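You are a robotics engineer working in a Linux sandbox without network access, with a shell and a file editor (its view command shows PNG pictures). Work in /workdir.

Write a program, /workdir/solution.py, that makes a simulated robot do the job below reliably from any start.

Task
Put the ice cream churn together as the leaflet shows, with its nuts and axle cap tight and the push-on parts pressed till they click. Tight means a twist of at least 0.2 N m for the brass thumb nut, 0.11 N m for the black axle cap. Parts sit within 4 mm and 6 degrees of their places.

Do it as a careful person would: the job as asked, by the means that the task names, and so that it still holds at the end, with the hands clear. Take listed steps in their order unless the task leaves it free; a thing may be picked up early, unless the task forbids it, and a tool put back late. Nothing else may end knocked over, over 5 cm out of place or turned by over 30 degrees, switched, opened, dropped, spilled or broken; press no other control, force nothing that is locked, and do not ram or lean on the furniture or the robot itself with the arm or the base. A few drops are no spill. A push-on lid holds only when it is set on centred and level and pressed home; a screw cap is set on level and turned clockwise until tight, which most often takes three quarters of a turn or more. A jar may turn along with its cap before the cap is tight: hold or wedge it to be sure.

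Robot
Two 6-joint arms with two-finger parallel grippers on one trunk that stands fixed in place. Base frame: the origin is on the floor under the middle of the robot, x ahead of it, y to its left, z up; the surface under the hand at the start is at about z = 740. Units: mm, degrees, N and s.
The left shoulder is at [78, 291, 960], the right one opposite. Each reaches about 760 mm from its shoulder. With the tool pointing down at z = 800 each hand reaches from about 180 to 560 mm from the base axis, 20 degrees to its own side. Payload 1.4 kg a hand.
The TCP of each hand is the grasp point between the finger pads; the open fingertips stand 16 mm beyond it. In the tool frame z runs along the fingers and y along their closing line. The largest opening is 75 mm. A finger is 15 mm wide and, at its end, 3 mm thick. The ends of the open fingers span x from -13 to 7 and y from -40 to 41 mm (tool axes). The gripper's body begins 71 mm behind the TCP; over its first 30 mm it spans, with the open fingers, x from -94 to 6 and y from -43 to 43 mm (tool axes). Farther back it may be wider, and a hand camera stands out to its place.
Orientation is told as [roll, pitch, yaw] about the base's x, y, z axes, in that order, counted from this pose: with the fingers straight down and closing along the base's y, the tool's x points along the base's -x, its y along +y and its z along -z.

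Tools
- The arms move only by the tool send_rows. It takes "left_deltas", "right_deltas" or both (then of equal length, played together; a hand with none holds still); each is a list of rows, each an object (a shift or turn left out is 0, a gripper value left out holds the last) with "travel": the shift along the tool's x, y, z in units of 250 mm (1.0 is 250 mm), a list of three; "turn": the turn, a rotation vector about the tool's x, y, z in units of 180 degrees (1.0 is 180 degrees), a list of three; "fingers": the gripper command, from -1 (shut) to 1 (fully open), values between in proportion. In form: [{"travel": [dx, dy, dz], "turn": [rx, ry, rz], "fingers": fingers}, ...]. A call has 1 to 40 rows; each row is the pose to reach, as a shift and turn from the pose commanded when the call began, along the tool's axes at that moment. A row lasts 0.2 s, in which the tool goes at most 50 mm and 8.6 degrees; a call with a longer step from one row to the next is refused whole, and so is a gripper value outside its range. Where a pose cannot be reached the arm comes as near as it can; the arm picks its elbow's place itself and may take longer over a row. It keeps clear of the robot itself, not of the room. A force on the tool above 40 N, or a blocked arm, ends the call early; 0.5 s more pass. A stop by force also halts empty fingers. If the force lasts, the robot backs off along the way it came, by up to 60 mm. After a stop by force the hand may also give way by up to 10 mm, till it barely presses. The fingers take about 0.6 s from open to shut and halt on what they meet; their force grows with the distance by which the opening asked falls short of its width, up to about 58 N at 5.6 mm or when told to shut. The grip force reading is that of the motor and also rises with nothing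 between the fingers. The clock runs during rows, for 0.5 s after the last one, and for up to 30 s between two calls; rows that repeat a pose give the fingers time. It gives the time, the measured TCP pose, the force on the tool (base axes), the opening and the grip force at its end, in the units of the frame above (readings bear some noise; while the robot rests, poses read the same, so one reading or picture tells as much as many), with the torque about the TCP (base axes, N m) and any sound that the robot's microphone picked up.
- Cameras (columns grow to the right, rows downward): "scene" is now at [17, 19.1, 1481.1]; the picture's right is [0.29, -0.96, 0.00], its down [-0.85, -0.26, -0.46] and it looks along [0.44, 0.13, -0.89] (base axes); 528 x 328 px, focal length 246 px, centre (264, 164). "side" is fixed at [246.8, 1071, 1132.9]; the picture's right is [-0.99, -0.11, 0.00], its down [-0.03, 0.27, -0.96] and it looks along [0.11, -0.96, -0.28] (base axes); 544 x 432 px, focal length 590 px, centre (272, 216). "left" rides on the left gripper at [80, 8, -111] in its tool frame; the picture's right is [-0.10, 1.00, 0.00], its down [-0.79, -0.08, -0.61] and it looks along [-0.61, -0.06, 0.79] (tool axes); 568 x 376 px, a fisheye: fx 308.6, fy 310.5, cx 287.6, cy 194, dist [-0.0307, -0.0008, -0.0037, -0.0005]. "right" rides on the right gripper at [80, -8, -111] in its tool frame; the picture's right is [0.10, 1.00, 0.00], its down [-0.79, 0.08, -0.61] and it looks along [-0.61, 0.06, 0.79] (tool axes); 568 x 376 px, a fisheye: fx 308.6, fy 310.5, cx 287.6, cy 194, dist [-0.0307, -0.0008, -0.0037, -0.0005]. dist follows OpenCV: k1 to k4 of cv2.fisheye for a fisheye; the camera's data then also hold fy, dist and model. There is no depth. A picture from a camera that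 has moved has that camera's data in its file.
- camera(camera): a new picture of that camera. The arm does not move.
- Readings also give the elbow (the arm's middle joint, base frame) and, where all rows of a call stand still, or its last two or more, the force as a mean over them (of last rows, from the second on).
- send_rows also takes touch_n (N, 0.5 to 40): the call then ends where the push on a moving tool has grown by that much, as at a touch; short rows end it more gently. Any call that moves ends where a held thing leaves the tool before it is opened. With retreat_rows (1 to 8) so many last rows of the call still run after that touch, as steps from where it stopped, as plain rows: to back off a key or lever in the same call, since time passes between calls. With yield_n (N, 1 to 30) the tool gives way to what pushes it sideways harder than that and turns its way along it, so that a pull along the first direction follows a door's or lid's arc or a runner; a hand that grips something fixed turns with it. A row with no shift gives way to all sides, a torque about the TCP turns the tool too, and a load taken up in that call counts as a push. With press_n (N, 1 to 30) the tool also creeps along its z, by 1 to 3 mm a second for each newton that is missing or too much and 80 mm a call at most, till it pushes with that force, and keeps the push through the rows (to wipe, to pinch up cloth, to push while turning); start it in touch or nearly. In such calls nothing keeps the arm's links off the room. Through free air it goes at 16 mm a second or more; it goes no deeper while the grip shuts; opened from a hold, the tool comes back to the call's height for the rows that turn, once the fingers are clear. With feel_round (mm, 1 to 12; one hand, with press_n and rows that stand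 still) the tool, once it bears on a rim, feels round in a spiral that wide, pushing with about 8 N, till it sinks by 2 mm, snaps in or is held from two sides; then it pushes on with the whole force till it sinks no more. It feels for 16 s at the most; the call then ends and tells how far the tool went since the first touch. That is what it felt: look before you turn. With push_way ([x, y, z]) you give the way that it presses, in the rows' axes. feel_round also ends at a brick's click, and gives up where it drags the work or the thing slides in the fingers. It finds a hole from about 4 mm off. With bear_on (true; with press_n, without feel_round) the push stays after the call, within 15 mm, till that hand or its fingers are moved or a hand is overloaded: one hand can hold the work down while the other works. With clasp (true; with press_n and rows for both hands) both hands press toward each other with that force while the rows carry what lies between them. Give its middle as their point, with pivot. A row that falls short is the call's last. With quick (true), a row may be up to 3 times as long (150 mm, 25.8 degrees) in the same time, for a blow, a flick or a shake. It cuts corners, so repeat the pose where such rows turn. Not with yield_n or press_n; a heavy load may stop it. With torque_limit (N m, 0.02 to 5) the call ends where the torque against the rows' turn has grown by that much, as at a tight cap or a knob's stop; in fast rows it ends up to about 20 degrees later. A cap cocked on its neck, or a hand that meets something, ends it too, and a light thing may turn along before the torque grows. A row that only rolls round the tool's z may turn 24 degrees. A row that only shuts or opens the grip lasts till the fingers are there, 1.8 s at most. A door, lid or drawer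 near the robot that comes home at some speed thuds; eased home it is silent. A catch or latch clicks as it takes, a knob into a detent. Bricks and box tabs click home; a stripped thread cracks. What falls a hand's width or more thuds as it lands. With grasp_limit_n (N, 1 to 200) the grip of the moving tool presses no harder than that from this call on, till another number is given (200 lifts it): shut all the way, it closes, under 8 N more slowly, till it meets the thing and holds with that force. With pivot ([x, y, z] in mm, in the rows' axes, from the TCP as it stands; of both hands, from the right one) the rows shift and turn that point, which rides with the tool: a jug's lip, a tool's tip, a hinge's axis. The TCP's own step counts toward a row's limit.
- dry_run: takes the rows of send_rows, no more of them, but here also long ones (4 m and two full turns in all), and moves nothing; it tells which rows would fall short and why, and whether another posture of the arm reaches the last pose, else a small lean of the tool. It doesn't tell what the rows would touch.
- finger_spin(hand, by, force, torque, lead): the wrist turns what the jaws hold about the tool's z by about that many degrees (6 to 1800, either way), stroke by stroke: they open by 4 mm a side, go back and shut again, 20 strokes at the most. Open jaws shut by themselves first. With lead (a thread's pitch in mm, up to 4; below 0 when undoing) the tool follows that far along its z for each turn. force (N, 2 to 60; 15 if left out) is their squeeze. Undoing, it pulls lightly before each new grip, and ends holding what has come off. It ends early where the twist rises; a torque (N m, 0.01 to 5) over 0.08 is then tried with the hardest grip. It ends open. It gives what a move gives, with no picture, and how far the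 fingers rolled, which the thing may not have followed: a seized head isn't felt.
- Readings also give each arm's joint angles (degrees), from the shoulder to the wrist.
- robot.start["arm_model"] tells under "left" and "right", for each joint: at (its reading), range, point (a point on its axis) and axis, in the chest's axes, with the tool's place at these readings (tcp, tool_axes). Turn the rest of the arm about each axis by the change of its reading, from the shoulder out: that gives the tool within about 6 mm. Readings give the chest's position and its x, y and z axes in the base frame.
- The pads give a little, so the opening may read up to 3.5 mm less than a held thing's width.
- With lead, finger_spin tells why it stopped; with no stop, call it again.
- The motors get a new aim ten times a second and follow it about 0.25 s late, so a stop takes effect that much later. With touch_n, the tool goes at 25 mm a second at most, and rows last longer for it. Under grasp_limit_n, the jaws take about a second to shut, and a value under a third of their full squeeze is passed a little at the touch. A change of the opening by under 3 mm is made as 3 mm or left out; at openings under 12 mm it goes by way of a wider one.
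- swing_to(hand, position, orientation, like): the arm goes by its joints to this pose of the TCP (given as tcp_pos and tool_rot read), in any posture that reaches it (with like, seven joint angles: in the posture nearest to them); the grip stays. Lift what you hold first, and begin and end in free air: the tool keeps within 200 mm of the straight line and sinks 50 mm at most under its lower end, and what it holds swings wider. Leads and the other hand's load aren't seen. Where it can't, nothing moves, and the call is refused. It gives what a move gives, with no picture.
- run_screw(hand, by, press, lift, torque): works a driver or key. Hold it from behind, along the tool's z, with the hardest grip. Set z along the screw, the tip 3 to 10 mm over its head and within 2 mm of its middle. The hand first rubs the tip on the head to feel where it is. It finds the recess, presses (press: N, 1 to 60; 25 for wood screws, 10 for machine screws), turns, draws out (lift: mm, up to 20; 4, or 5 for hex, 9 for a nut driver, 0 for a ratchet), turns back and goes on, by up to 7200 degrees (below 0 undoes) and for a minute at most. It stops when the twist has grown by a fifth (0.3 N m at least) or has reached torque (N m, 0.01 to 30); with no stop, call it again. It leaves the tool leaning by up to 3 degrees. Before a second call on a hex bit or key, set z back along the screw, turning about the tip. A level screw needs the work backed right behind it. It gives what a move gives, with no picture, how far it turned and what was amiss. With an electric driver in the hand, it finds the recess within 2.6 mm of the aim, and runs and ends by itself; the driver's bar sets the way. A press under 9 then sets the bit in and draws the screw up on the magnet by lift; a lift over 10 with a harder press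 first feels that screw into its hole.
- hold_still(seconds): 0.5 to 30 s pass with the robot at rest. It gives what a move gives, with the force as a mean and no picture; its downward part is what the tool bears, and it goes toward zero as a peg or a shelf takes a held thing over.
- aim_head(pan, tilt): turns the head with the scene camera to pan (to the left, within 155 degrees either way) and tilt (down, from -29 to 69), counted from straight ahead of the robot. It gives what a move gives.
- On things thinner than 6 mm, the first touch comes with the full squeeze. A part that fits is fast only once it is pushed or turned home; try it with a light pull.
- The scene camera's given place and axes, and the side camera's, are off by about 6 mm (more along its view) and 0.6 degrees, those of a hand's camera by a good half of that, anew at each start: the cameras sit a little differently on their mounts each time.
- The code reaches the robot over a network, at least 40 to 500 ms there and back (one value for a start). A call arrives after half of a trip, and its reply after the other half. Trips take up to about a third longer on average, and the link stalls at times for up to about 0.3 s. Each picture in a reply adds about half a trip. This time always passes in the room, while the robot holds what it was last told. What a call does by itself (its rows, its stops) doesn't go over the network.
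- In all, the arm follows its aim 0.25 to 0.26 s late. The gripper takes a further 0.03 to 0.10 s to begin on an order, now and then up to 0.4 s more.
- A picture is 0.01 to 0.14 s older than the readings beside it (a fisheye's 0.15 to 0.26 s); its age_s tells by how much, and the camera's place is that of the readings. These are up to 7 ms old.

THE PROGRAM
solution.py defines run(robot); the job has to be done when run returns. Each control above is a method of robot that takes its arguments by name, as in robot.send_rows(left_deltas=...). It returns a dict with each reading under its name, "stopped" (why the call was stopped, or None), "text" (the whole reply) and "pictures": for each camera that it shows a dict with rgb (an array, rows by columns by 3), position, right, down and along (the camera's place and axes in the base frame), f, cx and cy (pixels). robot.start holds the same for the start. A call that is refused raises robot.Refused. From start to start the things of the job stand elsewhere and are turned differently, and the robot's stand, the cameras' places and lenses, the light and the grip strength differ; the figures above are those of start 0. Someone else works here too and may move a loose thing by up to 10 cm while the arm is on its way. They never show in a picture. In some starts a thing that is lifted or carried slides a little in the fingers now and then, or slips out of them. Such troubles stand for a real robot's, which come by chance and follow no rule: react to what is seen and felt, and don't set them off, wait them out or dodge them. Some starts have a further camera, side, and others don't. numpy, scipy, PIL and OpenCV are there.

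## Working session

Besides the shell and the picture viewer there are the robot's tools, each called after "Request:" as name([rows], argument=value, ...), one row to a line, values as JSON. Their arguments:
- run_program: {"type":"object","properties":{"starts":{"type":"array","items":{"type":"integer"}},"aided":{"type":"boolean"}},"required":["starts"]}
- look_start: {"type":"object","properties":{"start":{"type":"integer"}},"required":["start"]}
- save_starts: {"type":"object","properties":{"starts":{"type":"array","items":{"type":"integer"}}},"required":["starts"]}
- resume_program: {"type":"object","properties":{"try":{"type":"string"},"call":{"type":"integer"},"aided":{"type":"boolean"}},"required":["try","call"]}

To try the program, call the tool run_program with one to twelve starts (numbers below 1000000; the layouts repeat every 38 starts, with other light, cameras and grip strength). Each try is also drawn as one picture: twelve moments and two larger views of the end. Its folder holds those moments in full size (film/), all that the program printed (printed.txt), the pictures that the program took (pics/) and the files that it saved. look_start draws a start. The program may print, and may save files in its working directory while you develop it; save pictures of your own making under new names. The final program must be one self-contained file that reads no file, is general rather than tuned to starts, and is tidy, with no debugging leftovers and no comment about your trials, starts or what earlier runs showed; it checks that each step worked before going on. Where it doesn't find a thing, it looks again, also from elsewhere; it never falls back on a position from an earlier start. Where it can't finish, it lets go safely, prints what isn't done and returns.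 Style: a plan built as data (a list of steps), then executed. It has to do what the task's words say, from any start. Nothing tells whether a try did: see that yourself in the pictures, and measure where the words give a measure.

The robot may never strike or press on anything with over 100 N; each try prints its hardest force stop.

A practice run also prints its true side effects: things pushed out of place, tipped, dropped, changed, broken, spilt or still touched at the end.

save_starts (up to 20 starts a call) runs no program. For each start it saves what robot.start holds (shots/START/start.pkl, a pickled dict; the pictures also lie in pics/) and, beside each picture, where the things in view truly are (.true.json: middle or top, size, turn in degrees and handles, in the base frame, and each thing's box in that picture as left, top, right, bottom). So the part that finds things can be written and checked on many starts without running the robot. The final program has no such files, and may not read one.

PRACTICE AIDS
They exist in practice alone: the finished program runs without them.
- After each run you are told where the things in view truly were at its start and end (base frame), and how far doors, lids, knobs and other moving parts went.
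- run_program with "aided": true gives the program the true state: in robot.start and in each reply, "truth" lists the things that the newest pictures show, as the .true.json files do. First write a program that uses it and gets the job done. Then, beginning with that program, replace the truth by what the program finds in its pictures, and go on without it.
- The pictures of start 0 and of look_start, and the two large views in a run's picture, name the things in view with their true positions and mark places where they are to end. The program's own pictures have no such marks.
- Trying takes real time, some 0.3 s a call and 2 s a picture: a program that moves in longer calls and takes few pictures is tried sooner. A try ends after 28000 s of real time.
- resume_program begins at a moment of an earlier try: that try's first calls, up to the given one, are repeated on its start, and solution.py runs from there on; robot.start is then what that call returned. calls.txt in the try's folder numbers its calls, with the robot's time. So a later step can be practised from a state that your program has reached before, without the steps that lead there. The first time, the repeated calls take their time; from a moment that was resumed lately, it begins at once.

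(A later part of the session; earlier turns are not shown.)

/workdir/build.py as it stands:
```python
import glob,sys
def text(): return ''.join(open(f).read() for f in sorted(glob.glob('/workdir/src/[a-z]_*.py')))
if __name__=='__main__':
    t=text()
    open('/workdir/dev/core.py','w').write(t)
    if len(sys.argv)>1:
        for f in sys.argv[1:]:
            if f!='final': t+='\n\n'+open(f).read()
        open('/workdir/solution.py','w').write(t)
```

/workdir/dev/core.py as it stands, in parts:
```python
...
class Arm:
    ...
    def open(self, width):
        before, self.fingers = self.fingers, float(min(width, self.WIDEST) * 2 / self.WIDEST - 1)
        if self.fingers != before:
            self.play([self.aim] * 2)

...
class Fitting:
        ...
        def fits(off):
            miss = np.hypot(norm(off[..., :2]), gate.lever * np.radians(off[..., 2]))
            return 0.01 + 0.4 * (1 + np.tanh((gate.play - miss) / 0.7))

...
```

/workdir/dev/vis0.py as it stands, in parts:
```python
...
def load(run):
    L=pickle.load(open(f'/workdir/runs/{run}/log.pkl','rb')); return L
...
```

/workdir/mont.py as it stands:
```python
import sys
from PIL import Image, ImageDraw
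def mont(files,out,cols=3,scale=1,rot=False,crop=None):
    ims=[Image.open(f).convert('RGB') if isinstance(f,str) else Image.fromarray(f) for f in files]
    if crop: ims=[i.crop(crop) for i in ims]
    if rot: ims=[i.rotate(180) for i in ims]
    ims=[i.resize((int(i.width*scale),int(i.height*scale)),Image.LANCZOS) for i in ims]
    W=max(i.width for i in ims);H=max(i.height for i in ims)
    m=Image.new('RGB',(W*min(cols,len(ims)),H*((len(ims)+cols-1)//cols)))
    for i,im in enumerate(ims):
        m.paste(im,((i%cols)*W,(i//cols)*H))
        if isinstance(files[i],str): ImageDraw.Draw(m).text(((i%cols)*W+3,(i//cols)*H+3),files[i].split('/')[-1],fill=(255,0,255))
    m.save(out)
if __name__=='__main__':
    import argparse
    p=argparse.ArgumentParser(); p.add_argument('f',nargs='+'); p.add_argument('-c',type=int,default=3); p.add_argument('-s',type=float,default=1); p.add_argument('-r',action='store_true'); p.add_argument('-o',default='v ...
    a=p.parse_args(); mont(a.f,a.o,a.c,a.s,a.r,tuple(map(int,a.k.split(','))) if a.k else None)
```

View /workdir/start0/pics/000_scene.png

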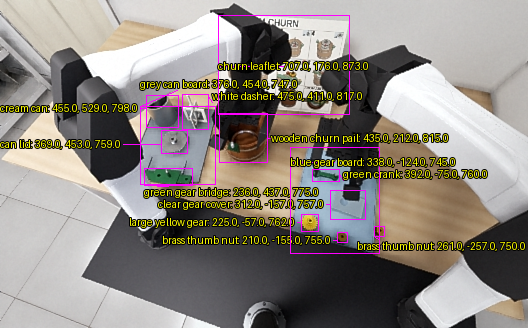

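```bash
cd /workdir && cat runs/032_start8/log.txt | cut -c1-200 | tail -n +231; echo; for s in 0; do grep -n -B12 -A3 '!! trouble' runs/032_start$s/log.txt | cut -c1-220 | head -60; done
```

```text
 822  1584  plan right cost 2.4 hold (0, 0, 12) tilt 15 direct
 829  1599  hold cover (470.7 -196.2 758.9 y-83 t0.4 m0.50) T(473 -194 758 y-83 t0) lock 0.45 off [0.63 1.54 0.07] 59.7
 831  1601  picked [ 0.3  0.2 -0.1  0.   0.7 -0.2] far -0.9 m 0.42
 831  1601 == fit cover cpu 79
 833  1606  approach cover (364.8 58.5 943.8 y-157 t0.5 m0.45) T(363 60 942 y-157 t1) drift [-0.1 -0.5 -0.3 -0.   0.1 -0.1] q [50. 41. 53. 71. 97. 29.]
 835  1611   lower 6.0 [ 1.8 -0.6  4.1  0.1]
 843  1629   poke aim [ 0.  -0.1 -0.1] got [-0.9 -0.4 -3.6 -0.1] tilt 0.3 m 0.50/0.42 T(362 61 889 y-157 t0)
 844  1631    bear 4 [362.5  59.5 881. ] [-0.8, -1.6, 5.0] 59.7
 845  1633    bear 7 [362.4  59.4 880.5] [2.0, 0.8, 9.9] 59.7
 846  1635    bear 10 [362.4  59.  879.7] [-0.6, -0.9, 12.2] 59.7
 847  1636       said ['heard: snap']
 847  1636    bear 13 [362.5  58.5 878.2] [-1.0, -2.3, 12.8] 59.7
 847  1636  release cover (362.5 58.6 887.7 y-157 t0.6 m0.50) T(362 60 888 y-157 t0)
 858  1658  churn 0.35 pail (382.4 68.0 816.8 y-157 t0.3 m0.49) T(383 69 815 y-157 t0) cover (361.7 59.7 890.2 y-157 t0.2 m0.60) T(362 60 888 y-157 t0)
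 858  1658 == 9 crank cpu 82
 858  1658  plan right cost 4.0 hold (0, 0, 7.6) tilt 15 direct
 864  1670    search crank 0.26 [ 533. -145.  762.] 1
 864  1670  inspect crank (532.8 -145.1 761.9 y-80 t1.8 m0.35) T(533 -143 760 y10 t0)
 864  1670  plan right cost 3.5 hold (0, 0, 7.6) tilt 15 direct
 872  1688  hold crank (532.8 -145.1 762.0 y-81 t1.6 m0.35) T(534 -143 761 y8 t1) lock 0.30 off [0.96 3.12 0.06] 26.2
 874  1690  picked [0.7 0.2 1.1 0.8 2.9 1.4] far -2.4 m 0.22
 874  1690 == fit crank cpu 83
 877  1700     follow [ 0.7  0.1 -0.9  0.1 -2.2  0.5] m 0.44
 877  1700  approach crank (340.3 79.3 941.8 y112 t2.7 m0.44) T(340 80 941 y-158 t3) drift [-0.1  0.1 -0.   0.2 -0.   0. ] q [40. 40. 60. 78. 78. 94.]
 878  1702   lower 6.0 [ 1.6 -2.2  5.9  0.2]
 885  1715     follow [-0.4  0.   0.7  0.1  1.8 -0.3] m 0.47
 885  1715   poke aim [0.1 0.  0. ] got [ -0.1   0.8 -11.3   0.3] tilt 1.4 m 0.47/0.39 T(338 80 912 y-157 t1)
 886  1717    bear 4 [349.7  52.9 900.4] [0.1, 0.8, 5.5] 26.2
 887  1719    bear 7 [349.5  52.7 899.5] [-3.3, -1.2, 8.4] 26.2
 888  1721    bear 10 [349.9  52.6 898.9] [2.3, -0.1, 13.3] 26.2
 889  1722       said ['heard: snap']
 889  1722    bear 13 [350.2  52.  897.3] [-0.3, 0.7, 13.3] 26.2
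 889  1722  release crank (339.2 78.3 908.8 y113 t1.5 m0.47) T(338 81 911 y-157 t1)
 899  1740  churn 0.38 pail (382.8 67.8 817.5 y-157 t0.4 m0.46) T(383 69 815 y-157 t0) crank (337.8 80.8 913.2 y113 t0.8 m0.50) T(338 82 910 y-156 t1)
 899  1740 == 10 cap cpu 87
 899  1740  plan right cost 2.4 hold (0, 0, 8) tilt 15 direct
 905  1752    search cap 0.42 [ 550. -250.  759.] 1
 905  1752  inspect cap (549.9 -250.0 758.0 y-5 t0.4 m0.66) T(550 -248 756 y-81 t0)
 905  1752  plan right cost 2.4 hold (0, 0, 8) tilt 15 direct
 913  1768  hold cap (550.1 -249.9 758.0 y-5 t0.5 m0.67) T(550 -248 756 y-80 t0) lock 0.59 off [ 2.61 -0.13  0.12] 22.2
 915  1770  picked [ 2.6  0.1  0.1 -0.3  0.5  0.2] far -0.7 m 0.61
 915  1770 == fit cap cpu 88
 917  1775  approach cap (352.0 53.5 947.0 y83 t1.6 m0.61) T(351 54 944 y8 t1) drift [-0.5  0.1  0.1 -0.1  0.1  0. ] q [ 50.  39.  57.  70.  81. -29.]
 918  1778   lower 6.0 [-0.4  0.8  5.4 -0.3]
 926  1795   poke aim [3.9 0.  0. ] got [ 5.7  0.3 -0.   0.2] tilt 0.2 m 0.47/0.36 T(344 51 928 y8 t2)
 936  1817     follow [14.1 -0.5 -4.5  0.3  1.8 -0.1] m 0.42
 936  1817   poke aim [0.2 0.  0. ] got [ 6.3 12.4 -4.4  0.1] tilt 2.3 m 0.42/0.36 T(349 55 923 y8 t0)
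 936  1817  release cap (348.2 40.3 925.9 y83 t2.3 m0.42) T(349 55 923 y8 t0)
 939  1822  screw left 61 5.0
 948  1847   stroke 180 False 22.6 6 T(349 55 922 y-171 t0) T(383 69 815 y-157 t0)
 955  1860   stroke 360 False 22.6 7 T(349 55 922 y9 t0) T(383 69 815 y-157 t0)
 962  1874   stroke 540 False 22.6 3 T(349 55 921 y-171 t0) T(383 69 815 y-157 t0)
 969  1887   stroke 720 False 22.6 3 T(349 55 921 y10 t0) T(383 69 815 y-157 t0)
 976  1900   stroke 900 False 22.6 6 T(349 55 920 y-170 t0) T(383 69 815 y-157 t0)
 985  1916   stroke 1080 False 22.6 6 T(349 55 920 y10 t0) T(383 69 815 y-157 t0)
 992  1929   stroke 1260 False 22.6 1 T(349 55 919 y-168 t0) T(383 69 815 y-157 t0)
1006  1952   stroke 1440 False 22.4 7 6 9 13 15 20 23 26 T(349 55 919 y13 t0) T(383 69 815 y-157 t0)
1014  1964   stroke 1449 True 22.4 22 27 59 T(349 55 919 y8 t0) T(383 69 815 y-157 t0)
1014  1964  release None
1024  1979  churn 0.39 pail (381.8 70.3 814.8 y-158 t0.2 m0.50) T(383 69 815 y-157 t0) cap (347.2 57.2 918.8 y-157 t0.1 m0.32) T(349 55 919 y8 t0)
1024  1979 == 11 grip cpu 93
1024  1979  plan right cost 3.8 hold (0, 0, 20) tilt 25 direct
1032  1997    search grip 0.23 [ 690. -117.  755.] 1
1032  1997    search grip 0.23 [ 690. -117.  755.] 3
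1032  1997  inspect grip (690.1 -116.3 754.1 y175 t89.0 m0.32) T(691 -113 751 y-9 t89)
1032  1997  plan right cost 6.8 hold (0, 0, 19) tilt 90 relay [ 434.98 -458.5   751.99]
1040  2026  hold grip (690.3 -116.1 753.9 y175 t88.9 m0.36) T(691 -115 752 y-8 t89) lock 0.46 off [0.55 0.96 0.65] 37.6
1042  2028  picked [-0.2  0.2  0.1  0.1  0.   0.2] far 0.7 m 0.35
1046  2037    bear 1.5 [ 435.2 -458.3  754.7] [-1.5, 1.3, 3.0] 37.6
1046  2037  release grip (435.2 -439.8 754.9 y-179 t89.6 m0.50) T(436 -438 752 y0 t89)
1049  2042  plan right cost 5.3 hold (0, 0, 20) tilt 40 direct
1056  2052    search grip 0.22 [ 436. -440.  755.] 1
1056  2052    search grip 0.23 [ 436. -440.  755.] 3
1056  2052  inspect grip (436.2 -440.5 754.3 y180 t90.1 m0.41) T(437 -438 752 y0 t88)
1056  2052  plan right cost 5.5 hold (0, 0, 20) tilt 45 direct
1064  2071  hold grip (436.2 -441.0 753.7 y180 t89.8 m0.38) T(433 -439 752 y2 t88) lock 0.32 off [0.75 3.56 1.55] 21.9
1066  2073  picked [0.8 0.1 1.5 0.3 4.8 0.5] far 1.9 m 0.41
1066  2073 == fit grip cpu 106
1070  2086  approach grip (321.7 114.5 949.7 y83 t0.4 m0.42) T(321 112 950 y-113 t5) drift [-4.  -4.4 -1.9  0.1 -0.1  0.4] q [ 74.  39.  72.  63. 129. -99.]
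1071  2088   lower 6.0 [2.9 0.4 6.5 0.3]
1079  2102   poke aim [0.1 0.  0. ] got [-3.9 -0.7 -1.4 -0.2] tilt 1.6 m 0.36/0.42 T(325 108 941 y-113 t4)
1089  2122   poke aim [-0.1  0.1  0. ] got [ -0.5   3.5 -14.   -0.3] tilt 1.0 m 0.43/0.38 T(321 109 928 y-113 t6)
1090  2124    bear 4 [319.9 111.3 907.5] [0.2, 1.2, 5.0] 21.9
1091  2126    bear 7 [319.8 110.8 905.9] [-0.5, 0.4, 8.7] 21.9
1092  2128    bear 10 [319.6 110.  904.6] [-1.0, -1.1, 11.5] 21.9
1093  2130    bear 13 [319.3 109.8 903.8] [-1.0, -1.6, 13.0] 21.9
1094  2133       said ['heard: snap']
1094  2133    bear 16 [319.5 108.2 901.8] [-0.7, -1.3, 17.1] 21.9
1094  2133  release grip (320.2 108.5 920.3 y83 t2.3 m0.43) T(320 109 926 y-112 t3)
1104  2149  churn 0.29 pail (383.5 66.9 816.4 y-157 t0.1 m0.49) T(383 69 815 y-157 t0) grip (321.5 107.2 929.0 y82 t0.1 m0.40) T(320 109 927 y-113 t2)
1105  2158 END cpu 111

74- 199   354  approach lid (302.4 95.8 914.9 y-78 t1.0 m0.60) T(302 97 914 y-159 t1) drift [-0.3  0.1 -0.4  0.   0.   0. ] q [41. 14. 99. 61. 87. -8.]
75- 200   359   lower 6.0 [ 0.9 -0.6  6.1 -0.1]
76- 208   372   poke aim [-0.   0.1  0. ] got [-2.2 -0.7 -6.9 -0.1] tilt 1.0 m 0.60/0.50 T(301 97 898 y-173 t1)
77- 210   378   lower 6.0 [ 0.6 -0.1  6.4  0.1]
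78- 217   389   poke aim [ 0.1 -0.1  0. ] got [-0.6 -0.2 -5.7  0.1] tilt 0.8 m 0.65/0.45 T(301 95 856 y-158 t1)
79- 218   391    bear 4 [302.3  94.1 844.1] [0.3, 0.1, 3.7] 24.6
80- 219   392    bear 7 [302.   93.8 843.7] [0.0, 0.3, 6.9] 24.6
81- 220   394    bear 10 [302.   93.8 843.2] [0.2, 0.2, 9.7] 24.6
82- 221   395    bear 13 [302.1  94.  842.9] [-0.1, -0.5, 12.9] 24.6
83- 222   397    bear 2 [302.5  94.  843.9] [-0.6, 0.5, 4.8] 24.6
84- 223   397  release lid (302.6 94.2 856.0 y-77 t0.5 m0.60) T(301 95 855 y-158 t0)
85- 233   412  churn 0.48 pail (303.5 94.4 814.5 y-3 t0.1 m0.57) T(302 96 815 y177 t0) lid (302.6 93.9 856.4 y-77 t0.3 m0.64) T(301 95 855 y-158 t0)
86: 233   412 !! trouble the lid is not on its seat ['_run_code', '<module>', 'run', 'run', 'persist', 'carry_out', 'check_seat']
87- 233   412  recover
88- 233   412  release None
89- 241   423  churn 0.47 pail (302.9 94.9 814.7 y-3 t0.2 m0.62) T(302 96 815 y177 t0)
```

```bash
cd /workdir && grep -h -E 'drag to|churn|hold pail' runs/032_start{0,4,12,15,19,24,27,34,37}/log.txt | grep -B0 -A3 'drag to' | cut -c1-130 | head -120
```

```text
  50    77  drag to [295.47  91.46 739.94] -0.0
  56   112  churn 0.52 pail (435.9 211.7 814.7 y-0 t0.1 m0.52) T(435 212 815 y180 t0)
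  63   124  hold pail (435.9 211.7 814.7 y-0 t0.1 m0.52) T(437 212 815 y177 t0) lock 0.52 off [-1.21 -2.38  0.68] 6.7
  79   152  churn 0.32 pail (302.8 94.8 814.7 y-2 t0.1 m0.51) T(302 96 815 y177 t0)
--
 241   423  drag to [262.72 195.02 740.3 ] 57.0
 247   431  churn 0.48 pail (303.2 94.8 814.6 y-3 t0.2 m0.57) T(302 96 815 y177 t0)
 252   443  hold pail (303.2 94.8 814.6 y-3 t0.2 m0.55) T(304 98 815 y174 t0) lock 0.42 off [-1.27 -2.07 -0.1 ] 8.6
 270   485  churn 0.25 pail (294.0 175.0 814.8 y-127 t0.1 m0.60) T(294 176 815 y-127 t0)
  49    77  drag to [424.82  93.55 740.29] 38.0
  56   115  churn 0.53 pail (524.8 163.8 815.3 y-7 t0.1 m0.54) T(525 164 815 y-7 t0)
  61   123  hold pail (524.8 163.8 815.3 y-7 t0.1 m0.48) T(525 164 815 y-8 t0) lock 0.48 off [-1.79 -1.41 -0.97] 7.0
  78   158  churn 0.36 pail (432.6 101.4 815.6 y35 t0.2 m0.51) T(433 102 815 y35 t0)
--
  49    77  drag to [366.74  -7.5  739.98] 132.0
  55   111  churn 0.42 pail (529.1 42.8 814.0 y131 t0.3 m0.51) T(526 41 815 y-49 t0)
  63   128  hold pail (529.1 42.8 814.0 y131 t0.3 m0.46) T(529 41 815 y-52 t0) lock 0.46 off [ 0.65 -0.6   0.23] 8.5
  78   156  churn 0.33 pail (374.2 -6.2 814.5 y131 t0.2 m0.45) T(371 -7 815 y-50 t0)
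--
  49    87  drag to [378.83  82.17 740.14] 63.0
  57   127  churn 0.52 pail (568.4 202.1 814.7 y122 t0.2 m0.55) T(568 202 815 y123 t0)
  65   145  hold pail (568.4 202.1 814.7 y122 t0.2 m0.50) T(569 203 815 y121 t0) lock 0.50 off [-1.12 -0.71  1.15] 8.6
  82   184  churn 0.37 pail (386.8 82.3 815.6 y61 t0.2 m0.58) T(386 82 815 y61 t0)
--
  49    89  drag to [370.27  10.02 740.22] 54.0
  55   126  churn 0.53 pail (460.3 50.2 814.8 y54 t0.1 m0.53) T(460 51 815 y53 t0)
  60   136  hold pail (460.3 50.2 814.8 y54 t0.1 m0.43) T(460 48 815 y51 t0) lock 0.43 off [-0.9  -0.98 -0.29] 8.6
  76   168  churn 0.38 pail (379.6 17.3 814.9 y53 t0.1 m0.55) T(379 18 815 y52 t0)
--
 311   639  drag to [329.37 -82.61 740.91] 53.0
 318   655  churn 0.58 pail (380.0 16.7 814.7 y53 t0.1 m0.53) T(379 18 815 y52 t0)
 326   674  hold pail (379.9 16.7 814.7 y53 t0.1 m0.48) T(380 16 815 y50 t0) lock 0.52 off [-0.03 -1.03  0.84] 8.6
 342   707  churn 0.29 pail (342.2 -63.3 815.2 y52 t0.1 m0.54) T(342 -63 815 y52 t0)
--
  49    91  drag to [305.34  58.79 740.23] 124.0
  56   131  churn 0.57 pail (425.5 99.2 815.2 y124 t0.2 m0.55) T(426 99 815 y124 t0)
  64   149  hold pail (425.5 99.2 815.2 y124 t0.2 m0.51) T(427 98 816 y121 t1) lock 0.51 off [-2.55 -2.33  0.53] 6.8
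  80   182  churn 0.47 pail (318.7 64.1 815.3 y123 t0.2 m0.54) T(318 64 815 y123 t0)
--
 587  1915  drag to [280.95  38.24 740.59] -54.0
 593  1926  churn 0.29 pail (321.0 58.3 815.7 y-54 t0.1 m0.54) T(320 59 815 y126 t0)
 601  1947  hold pail (321.0 58.3 815.7 y-54 t0.1 m0.50) T(321 60 815 y124 t0) lock 0.27 off [-1.43 -1.93  0.2 ] 6.8
 616  1977  churn 0.29 pail (288.7 44.5 815.4 y-55 t0.2 m0.57) T(289 45 815 y125 t0)
--
  50    88  drag to [381.46  -5.11 740.27] 12.0
  57   126  churn 0.49 pail (561.3 -55.1 815.9 y12 t0.1 m0.50) T(561 -55 815 y-168 t0)
  66   145  hold pail (561.3 -55.1 815.9 y12 t0.1 m0.45) T(562 -56 815 y-166 t1) lock 0.45 off [-1.72  2.71  0.03] 6.9
  82   179  churn 0.38 pail (392.9 -6.9 815.7 y14 t0.1 m0.46) T(393 -6 815 y-166 t0)
--
  49    78  drag to [369.32   1.59 739.66] 65.0
  56   113  churn 0.46 pail (572.3 -7.4 815.7 y65 t0.3 m0.49) T(569 -9 815 y-116 t0)
  64   128  hold pail (572.3 -7.4 815.7 y65 t0.3 m0.44) T(570 -6 815 y-112 t0) lock 0.44 off [0.23 1.46 0.45] 7.3
  80   155  churn 0.41 pail (384.0 1.0 814.8 y65 t0.2 m0.47) T(383 0 815 y-115 t0)
--
  49    82  drag to [375.16 111.65 740.34] -144.0
  56   120  churn 0.51 pail (485.1 172.3 815.2 y156 t0.1 m0.51) T(484 172 815 y-24 t0)
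  65   137  hold pail (485.1 172.3 815.2 y156 t0.1 m0.50) T(485 172 816 y-26 t1) lock 0.51 off [ 0.51 -0.7   0.94] 7.0
  82   174  churn 0.39 pail (383.1 117.6 814.9 y-147 t0.0 m0.49) T(382 117 815 y33 t0)
--
 623  1199  drag to [372.84  77.02 740.7 ] -148.0
 629  1209  churn 0.46 pail (382.5 117.3 815.0 y-148 t0.3 m0.51) T(382 118 815 y32 t0) nut (458.5 165.9 886.2 y-148 t0.2 m0.61) T(
 637  1228  hold pail (382.5 117.3 815.0 y-148 t0.3 m0.46) T(381 117 815 y34 t0) lock 0.41 off [-2.36  2.11 -0.49] 6.8
 652  1257  churn 0.33 pail (378.5 105.8 815.3 y-144 t0.2 m0.56) T(378 106 815 y36 t0) nut (451.6 158.4 886.4 y-147 t0.1 m0.54) T(
```

```bash
cd /workdir && ls runs/032_start8 | head -50; cat runs/032_start8/printed.txt | tail -20; grep -n 'grip' runs/032_start4/log.txt | cut -c1-220 | head -40
```

```text
calls.txt
film.png
fits.pkl
log.txt
plays.pkl
printed.txt
s1024.pkl
s103.pkl
s1066.pkl
s143.pkl
s194.pkl
s230.pkl
s287.pkl
s330.pkl
s374.pkl
s405.pkl
s421.pkl
s49.pkl
s560.pkl
s576.pkl
s722.pkl
s741.pkl
s767.pkl
s782.pkl
s810.pkl
s831.pkl
s858.pkl
s874.pkl
s899.pkl
s915.pkl
solution.py
The churn is put together.
8:  49    77    search grip 0.42 [644.  -9. 755.] 1
22:  49    77    grip (648.9 -11.2 757.0 y-50 t79.6 m0.61) T(647 -10 759 y-45 t88)
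323:1094  2060 == 11 grip cpu 100
325:1101  2079    search grip 0.02 [625.  31. 761.] 1
326:1101  2079    search grip 0.02 [646. -23. 763.] 3
327:1107  2088    search grip 0.02 [543.  78. 759.] 1
328:1107  2088    search grip 0.03 [554.  86. 756.] 3
329:1113  2099    search grip 0.05 [513. 259. 756.] 1
330:1113  2099    search grip 0.07 [515. 253. 764.] 3
331:1113  2099  inspect grip (648.9 -11.2 757.0 y-50 t79.6 m0.61) T(-107 -421 12 y-110 t88)
332:1161  2174    search grip 0.04 [ 414. -222.  753.] 3
333:1161  2174 !! trouble the grip is nowhere to be seen ['<module>', 'run', 'run', 'persist', 'carry_out', 'fetch', 'search_table']
337:1170  2195 == 11 grip cpu 111
339:1178  2214    search grip 0.02 [635. -50. 754.] 1
340:1178  2214    search grip 0.02 [635. -48. 752.] 3
341:1184  2227    search grip 0.03 [556.  82. 763.] 1
342:1184  2227    search grip 0.03 [571.  62. 757.] 3
343:1190  2239    search grip 0.01 [652.  -9. 755.] 1
344:1190  2239    search grip 0.01 [652.  -9. 755.] 3
345:1190  2239  inspect grip (648.9 -11.2 757.0 y-50 t79.6 m0.61) T(-107 -421 12 y-110 t88)
346:1237  2314    search grip 0.03 [388. 339. 756.] 3
347:1237  2314 !! trouble the grip is nowhere to be seen ['<module>', 'run', 'run', 'persist', 'carry_out', 'fetch', 'search_table']
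351:1246  2333 == 11 grip cpu 122
353:1254  2352    search grip 0.02 [613.  67. 763.] 1
354:1254  2352    search grip 0.02 [612.  68. 763.] 3
355:1260  2359    search grip 0.01 [512. 164. 761.] 1
356:1260  2359    search grip 0.07 [512. 153. 762.] 3
357:1267  2375    search grip 0.01 [651. -12. 756.] 1
358:1267  2375    search grip 0.01 [651. -12. 756.] 3
359:1267  2375  inspect grip (648.9 -11.2 757.0 y-50 t79.6 m0.61) T(-107 -421 12 y-110 t88)
360:1314  2449    search grip 0.04 [ 413. -221.  754.] 3
361:1314  2449 !! trouble the grip is nowhere to be seen ['<module>', 'run', 'run', 'persist', 'carry_out', 'fetch', 'search_table']
365:1323  2469 == 11 grip cpu 133
367:1330  2484    search grip 0.02 [569.  54. 755.] 1
368:1330  2484    search grip 0.02 [570.  54. 755.] 3
369:1336  2494    search grip 0.03 [587.  51. 757.] 1
370:1336  2494    search grip 0.03 [573.  60. 754.] 3
371:1342  2504    search grip 0.01 [651.  -8. 755.] 1
372:1342  2504    search grip 0.01 [651.  -8. 755.] 3
373:1342  2504  inspect grip (648.9 -11.2 757.0 y-50 t79.6 m0.61) T(-107 -421 12 y-110 t88)
```

View /workdir/runs/032_start8/film.png

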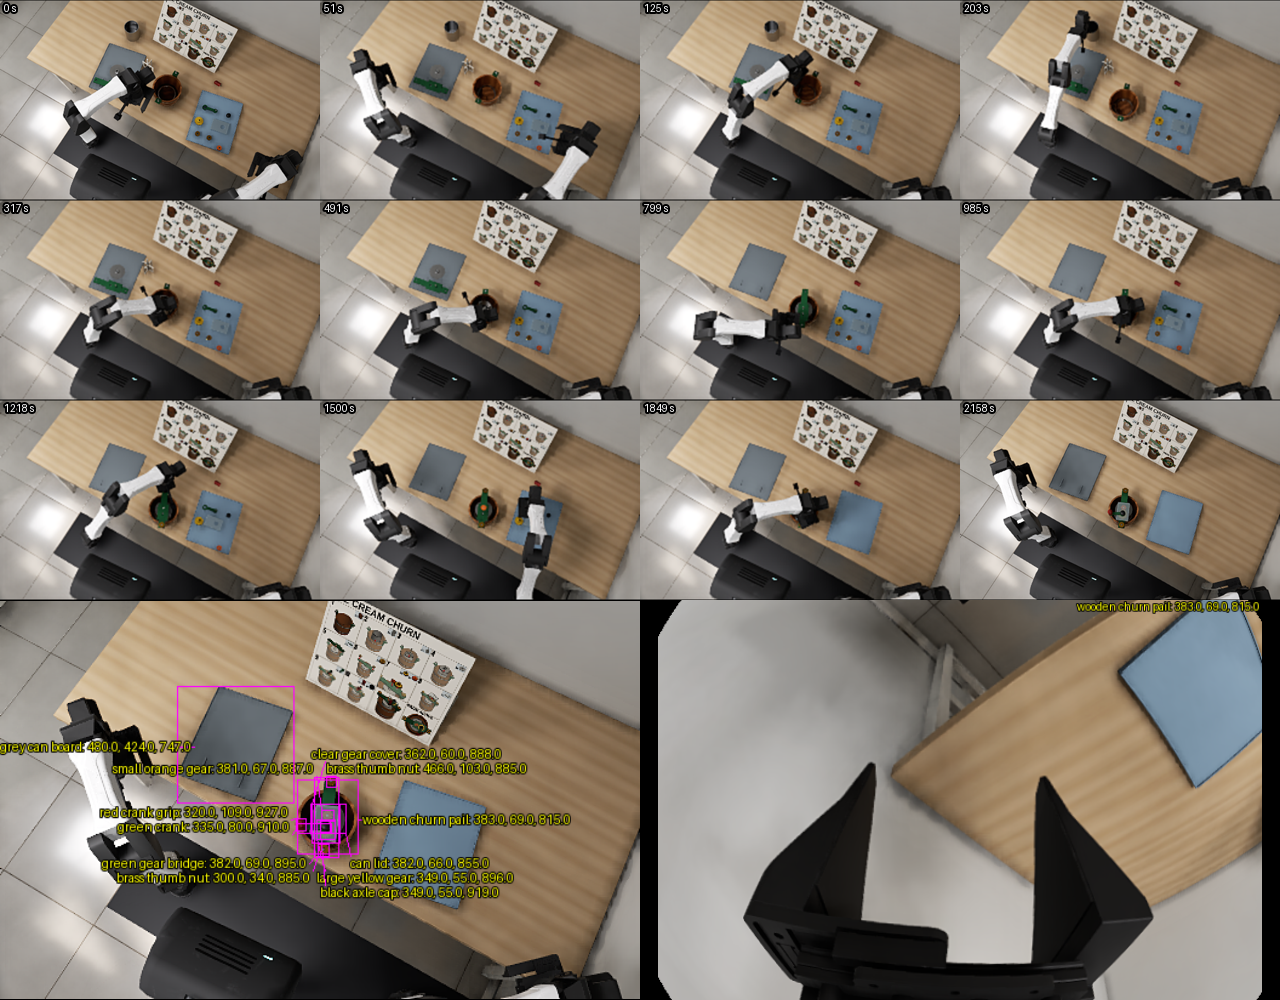

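```bash
cd /workdir && cat dev/offh.py dev/t29.py dev/plays.py; cat > dev/trk.py <<'E'
import pickle,sys,numpy as np
run,word=sys.argv[1],sys.argv[2]
f=open(f'/workdir/runs/{run}/fits.pkl','rb'); seen={}
try:
    while 1:
        e=pickle.load(f)
        for v in e['views']:
            L=[(t['centre'],t['yaw'],t['tilt']) for t in v['truth'] or [] if t['name'].endswith(word)]
            if L: seen[v['n']]=L
except EOFError: pass
last=None
for n in sorted(seen):
    if str(seen[n])!=last: print(n,seen[n])
    last=str(seen[n])
print('last',n)
E
python3 dev/trk.py 032_start4 'crank grip'; python3 dev/trk.py 032_start4 'gear board'
```

```text
import os; os.environ["OPENBLAS_NUM_THREADS"]="1"
import sys; sys.path.insert(0,'/workdir'); sys.path.insert(0,'/workdir/dev')
from build import text
OFFLINE=1
exec(text()); exec(open('/workdir/dev/hooks.py').read())
from mont import mont
import glob
def dots(v,uv,box=None,k=2.5,col=(255,0,255),gamma=1,im=None):
    l,t,r,b=box or (0,0,568,376)
    if im is None: im=cv2.resize((255*(v.rgb[t:b,l:r]/255)**gamma).astype(np.uint8),None,fx=k,fy=k,interpolation=cv2.INTER_CUBIC)
    for p in (uv-[l,t]+.5)*k-.5: cv2.circle(im,tuple((p*16).round().astype(int)),10,col,-1,cv2.LINE_AA,4)
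    return im
def crop(v,th,T,size=300,show=True,pad=1.25,gamma=.7):
    pl=th.seen_from(v); c=apply(pl,th.shape.centre); r=int(np.clip(310*th.shape.radius*pad/norm(c),10,180)); u=np.clip(v.project(c).round().astype(int),[r,r],[568-r,376-r])
    uv=[v.project(apply(t.seen_from(v),t.shape.outline(origin(inv(t.seen_from(v))))[0])) for t in T if t.holder in(None,v.arm)] if show else []
    return dots(v,np.concatenate(uv+[np.zeros((0,2))]),(u[0]-r,u[1]-r,u[0]+r,u[1]+r),size/2/r,gamma=gamma)
from fv import *
def roomat(run,n):
    f=max([f for f in glob.glob(rundir(run)+'/s*.pkl') if int(os.path.basename(f)[1:-4])<=n],key=lambda f:int(os.path.basename(f)[1:-4])); room=restore(f,None)
    for t in room.things: t.hints=[]
    return room
def viewsat(run,room,ns):
    P=loadall(rundir(run)+'/plays.pkl'); V=[]
    for n in ns:
        L=[e for e in P if e['n']<n]; e=L[-1]; a=[a for a in room.arms if a.name==e['h']][0]; a.q=e['q']; a.opening=e['opening']; a.drift=np.eye(4); a.swing=np.sign(e['q'][0]-[x for x in L if x['h']==e['h']][-2]['q'][0]); V.append(View(a,picture(run,n)))
    return V
if __name__=='__main__':
    run='031_29'; ns=sorted(pics(run))
    for d in ((0,0,0),(3,2,2),(8,-5,5),(40,30,35)):
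        room=roomat(run,727); V=viewsat(run,room,[n for n in ns if n<=727][-3:]); p=room.mounted('pail'); room.shift_churn(at(*d[:2])@p.pose@rz(d[2])@inv(p.pose)); c=time.time()
        print(locate_churn(room,p,V,200),[(t.kind,t.middle.round(1),round(t.match,2)) for t in room.churn],heading(axis(p.pose,0)),time.time()-c)
    room=roomat(run,383); V=viewsat(run,room,[n for n in ns if n<=391][-3:]); th=[t for t in room.things if t.kind=='nut'][0]; print(locate_part(room,th,V,90),th.middle)
    for run,n0,n1 in (('031_5',98,170),('031_29',401,424),('031_0',547,600),('031_29',203,226)):
        room=roomat(run,n0); th=[t for t in room.things if t.holder][0]
        for n in [n for n in sorted(pics(run)) if n0-3<=n<=n1]:
            follow(room,th,viewsat(run,room,[n])[0]); print(n,origin(th.pose),round(th.match,2))
import pickle,sys,glob,numpy as np
np.set_printoptions(precision=2,suppress=True,linewidth=220,floatmode='fixed',sign=' ')
def loadall(f):
    o=[]; f=open(f,'rb')
    while 1:
        try: o.append(pickle.load(f))
        except EOFError: return o
if __name__=='__main__':
    L=loadall(glob.glob(f'/workdir/runs/{sys.argv[1]}*')[0]+'/plays.pkl'); a,b=int(sys.argv[2]),int(sys.argv[3]); last={}
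    for e in L:
        p=last.get(e['h'],e); last[e['h']]=e
        if a<=e['n']<=b: print(e['n'],e['h'][0],[x for x in e['by'] if x not in('glide','move')][0][:6].ljust(6),'%2d'%e['rows'],'dq',np.clip(e['q']-p['q'],-9,9),'lag',e['aim']-e['q'],*([e['tool'][:3,3].round(1),e['opening']] if len(sys.argv)>4 else []))
4 [([647.0, -10.0, 759.0], -45.0, 88)]
360 [([647.0, -11.0, 759.0], -45.0, 88)]
544 [([387.0, -374.0, 752.0], 44.0, 88)]
551 [([-107.0, -421.0, 12.0], -110.0, 88)]
last 1475
6 [([545.0, -126.0, 745.0], -77.0, 0)]
541 [([545.0, -126.0, 746.0], -77.0, 0)]
544 [([502.0, -75.0, 745.0], -67.0, 0)]
716 [([503.0, -76.0, 745.0], -67.0, 0)]
last 1475
```

View /workdir/runs/032_start4/film.png

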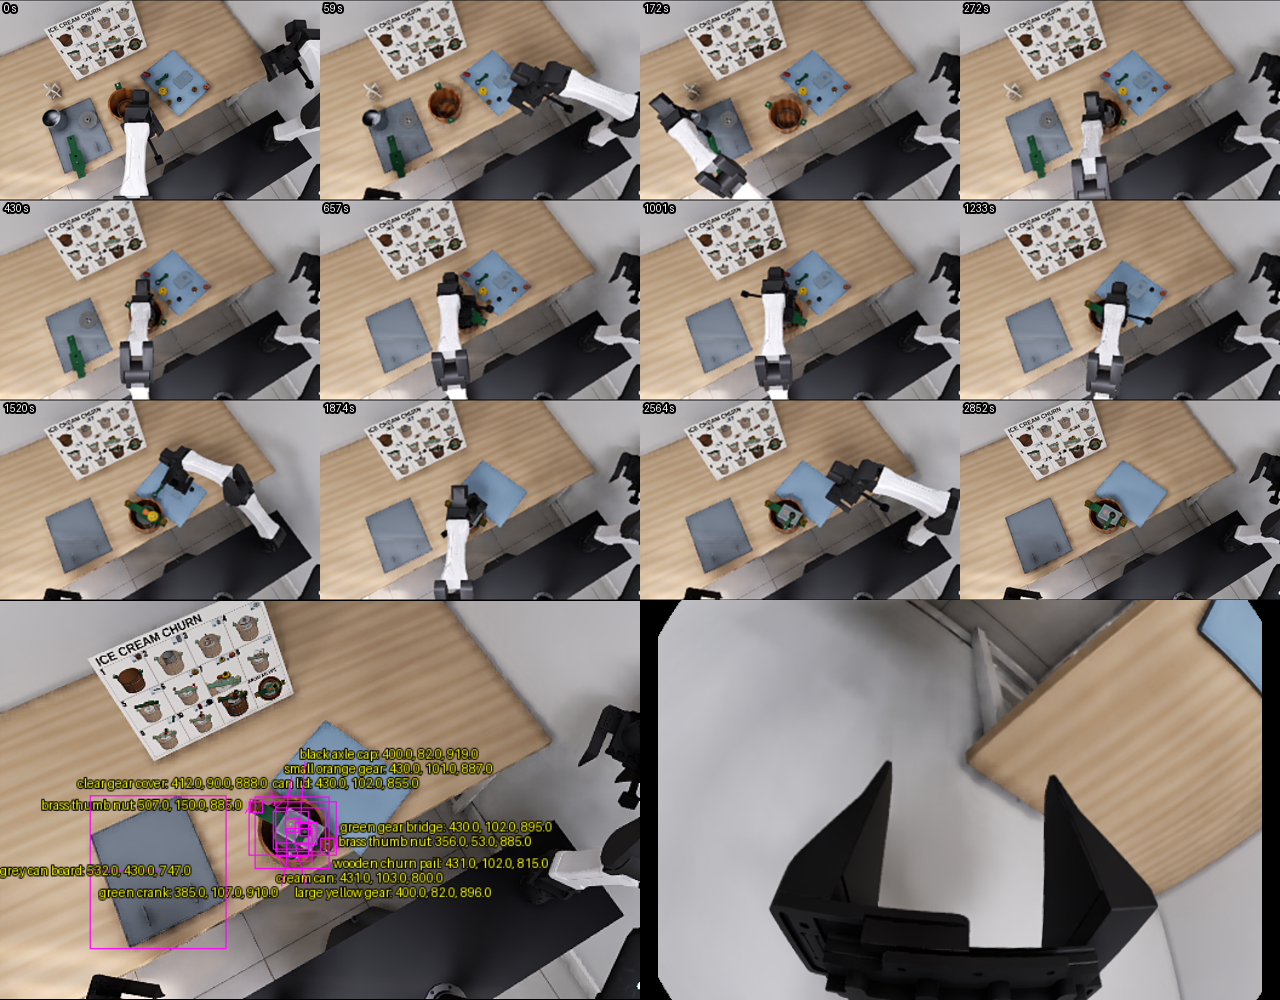

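```bash
cd /workdir && awk '$1>=515 && $1<=570' runs/032_start4/log.txt | cut -c1-200; python3 dev/plays.py 032_start4 534 548 v; for w in 'green crank' 'thumb nut' 'axle cap' 'gear cover' 'yellow gear'; do echo $w; python3 dev/trk.py 032_start4 "$w" | awk '$1>=350 && $1<=560'; done
```

```text
 525  1006  churn 0.46 pail (432.9 102.1 815.5 y34 t0.2 m0.51) T(433 102 815 y34 t0) nut (507.8 152.7 887.1 y35 t0.0 m0.49) T(508 152 885 y-127 t0)
 525  1006 == 5 nut cpu 51
 525  1006  plan left cost 2.3 hold (0, 0, 9) tilt 0 direct
 532  1018    search nut 0.41 [458. -38. 757.] 1
 532  1018  inspect nut (458.4 -38.0 757.5 y1 t1.4 m0.55) T(458 -38 755 y131 t0)
 532  1018  plan left cost 2.4 hold (0, 0, 9) tilt 10 direct
 540  1034  hold nut (458.4 -38.1 757.4 y1 t1.3 m0.50) T(456 -36 756 y132 t1) lock 0.33 off [ 0.42  2.57 -0.2 ] 25.9
 542  1036  picked [-0.2  0.2 -0.6  0.1  0.3  0. ] far 0.7 m 0.30
 542  1036 == fit nut cpu 52
 543  1039       said ['heard: thud']
 544  1039  approach nut (359.3 53.1 905.8 y5 t1.0 m0.48) T(358 53 903 y138 t1) drift [-0.3 -0.5  0.3  0.2 -0.  -0.2] q [ 50.  25.  91.  64.  98. -99.]
 545  1041       said ['heard: thud, thud']
 545  1041   lower 6.0 [-1.   1.   5.5  0.2]
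 551  1053   poke aim [3.9 0.  0. ] got [ 4.4 -0.5 -0.  -0.3] tilt 0.2 m 0.48/0.53 T(361 54 898 y137 t1)
 561  1071   poke aim [-0.2  0.1  0. ] got [ 0.3  0.3 -4.8 -0.1] tilt 1.0 m 0.47/0.50 T(357 52 893 y138 t0)
 561  1071  release nut (358.7 52.2 895.5 y4 t1.0 m0.47) T(357 52 893 y138 t0)
 564  1075  screw left 61 5.0
534 l lead    7 dq [ 2.53  4.62 -5.49  6.44  8.71 -9.00] lag [ 0.29  0.52  0.07 -0.11  0.59 -0.61] [456.00 -39.30 801.50] 41.9
536 l lead    6 dq [-0.20  2.40  2.33 -5.25  0.08 -0.66] lag [-0.21  0.68  0.91 -0.82  0.56 -0.59] [457.50 -41.40 771.50] 41.9
537 l lead    8 dq [ 0.04  0.33 -0.13 -0.15  0.63  0.05] lag [-0.05  0.34  1.04 -0.66  0.59 -0.12] [458.60 -40.60 769.90] 41.9
538 l lead   11 dq [-0.19 -0.12  0.33 -0.59 -0.50  0.07] lag [-0.37 -0.19  0.89 -0.44 -0.53 -0.14] [459.40 -40.90 769.10] 41.9
539 l lead    9 dq [ 0.03 -0.01  0.35  0.22  0.13 -0.09] lag [-0.06 -0.31  0.71  0.04  0.54  0.02] [457.80 -38.90 767.60] 41.9
540 l shut    6 dq [ 0.04 -0.10  0.39  0.56  0.32 -1.33] lag [-0.10 -0.20  0.32 -0.52  0.22  1.35] [456.10 -36.60 767.00] 25.9
542 l lead    7 dq [-0.18 -1.38 -3.15  5.16 -1.66 -2.01] lag [-0.24 -2.88 -0.18  1.17  1.25  1.44] [454.10 -40.00 790.00] 25.6
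543 l lead   12 dq [ 2.15 -9.00  9.00  0.14  2.02  8.30] lag [-0.32 -0.86  0.84 -0.48  0.30  0.04] [ 359.10   52.50  915.40] 25.3
545 l lead    3 dq [ 0.72 -0.59  1.10 -0.98  0.83  0.35] lag [ 0.17 -0.93  0.48 -0.37  0.69  0.06] [ 356.30   51.70  915.00] 25.3
546 l lead    9 dq [-0.66 -0.23  0.55 -1.05  0.50 -0.96] lag [-0.34 -1.25  0.80 -0.61  0.83 -0.39] [ 360.20   52.80  914.90] 25.3
547 l lead   10 dq [-0.15 -0.36  0.16 -0.65 -0.34  0.01] lag [-0.50 -1.00  0.11 -0.08 -0.49 -0.06] [ 361.40   51.50  916.10] 25.3
548 l lead   12 dq [ 0.04  0.09  0.08  0.18  0.26 -0.01] lag [-0.12  0.26  0.19  0.16  0.75 -0.04] [ 361.10   52.70  915.50] 25.3
green crank
541 [([588.0, -68.0, 760.0], 13.0, 0)]
544 [([538.0, -18.0, 760.0], 22.0, 0)]
thumb nut
360 [([432.0, -169.0, 756.0], 167.0, 1), ([458.0, -38.0, 755.0], 131.0, 0)]
363 [([509.0, 151.0, 911.0], -114.0, 1), ([458.0, -38.0, 755.0], 131.0, 0)]
372 [([508.0, 155.0, 897.0], -114.0, 1), ([458.0, -38.0, 755.0], 131.0, 0)]
382 [([504.0, 152.0, 898.0], -114.0, 1), ([458.0, -38.0, 755.0], 131.0, 0)]
389 [([506.0, 152.0, 896.0], -114.0, 1), ([458.0, -38.0, 755.0], 131.0, 0)]
399 [([506.0, 152.0, 895.0], -114.0, 1), ([458.0, -38.0, 755.0], 131.0, 0)]
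405 [([507.0, 153.0, 893.0], -115.0, 0), ([458.0, -38.0, 755.0], 131.0, 0)]
439 [([507.0, 153.0, 890.0], -156.0, 0), ([458.0, -38.0, 755.0], 131.0, 0)]
472 [([507.0, 152.0, 888.0], 159.0, 0), ([458.0, -38.0, 755.0], 131.0, 0)]
520 [([508.0, 152.0, 885.0], -127.0, 0), ([458.0, -38.0, 755.0], 131.0, 0)]
541 [([508.0, 152.0, 885.0], -127.0, 0), ([456.0, -36.0, 756.0], 132.0, 1)]
544 [([508.0, 152.0, 885.0], -127.0, 0), ([358.0, 53.0, 903.0], 138.0, 1)]
551 [([508.0, 152.0, 885.0], -127.0, 0), ([361.0, 54.0, 898.0], 137.0, 1)]
axle cap
544 [([461.0, -176.0, 756.0], -116.0, 0)]
gear cover
541 [([531.0, -162.0, 757.0], -77.0, 0)]
544 [([496.0, -116.0, 757.0], -67.0, 0)]
yellow gear
544 [([477.0, -5.0, 762.0], 111.0, 0)]
```

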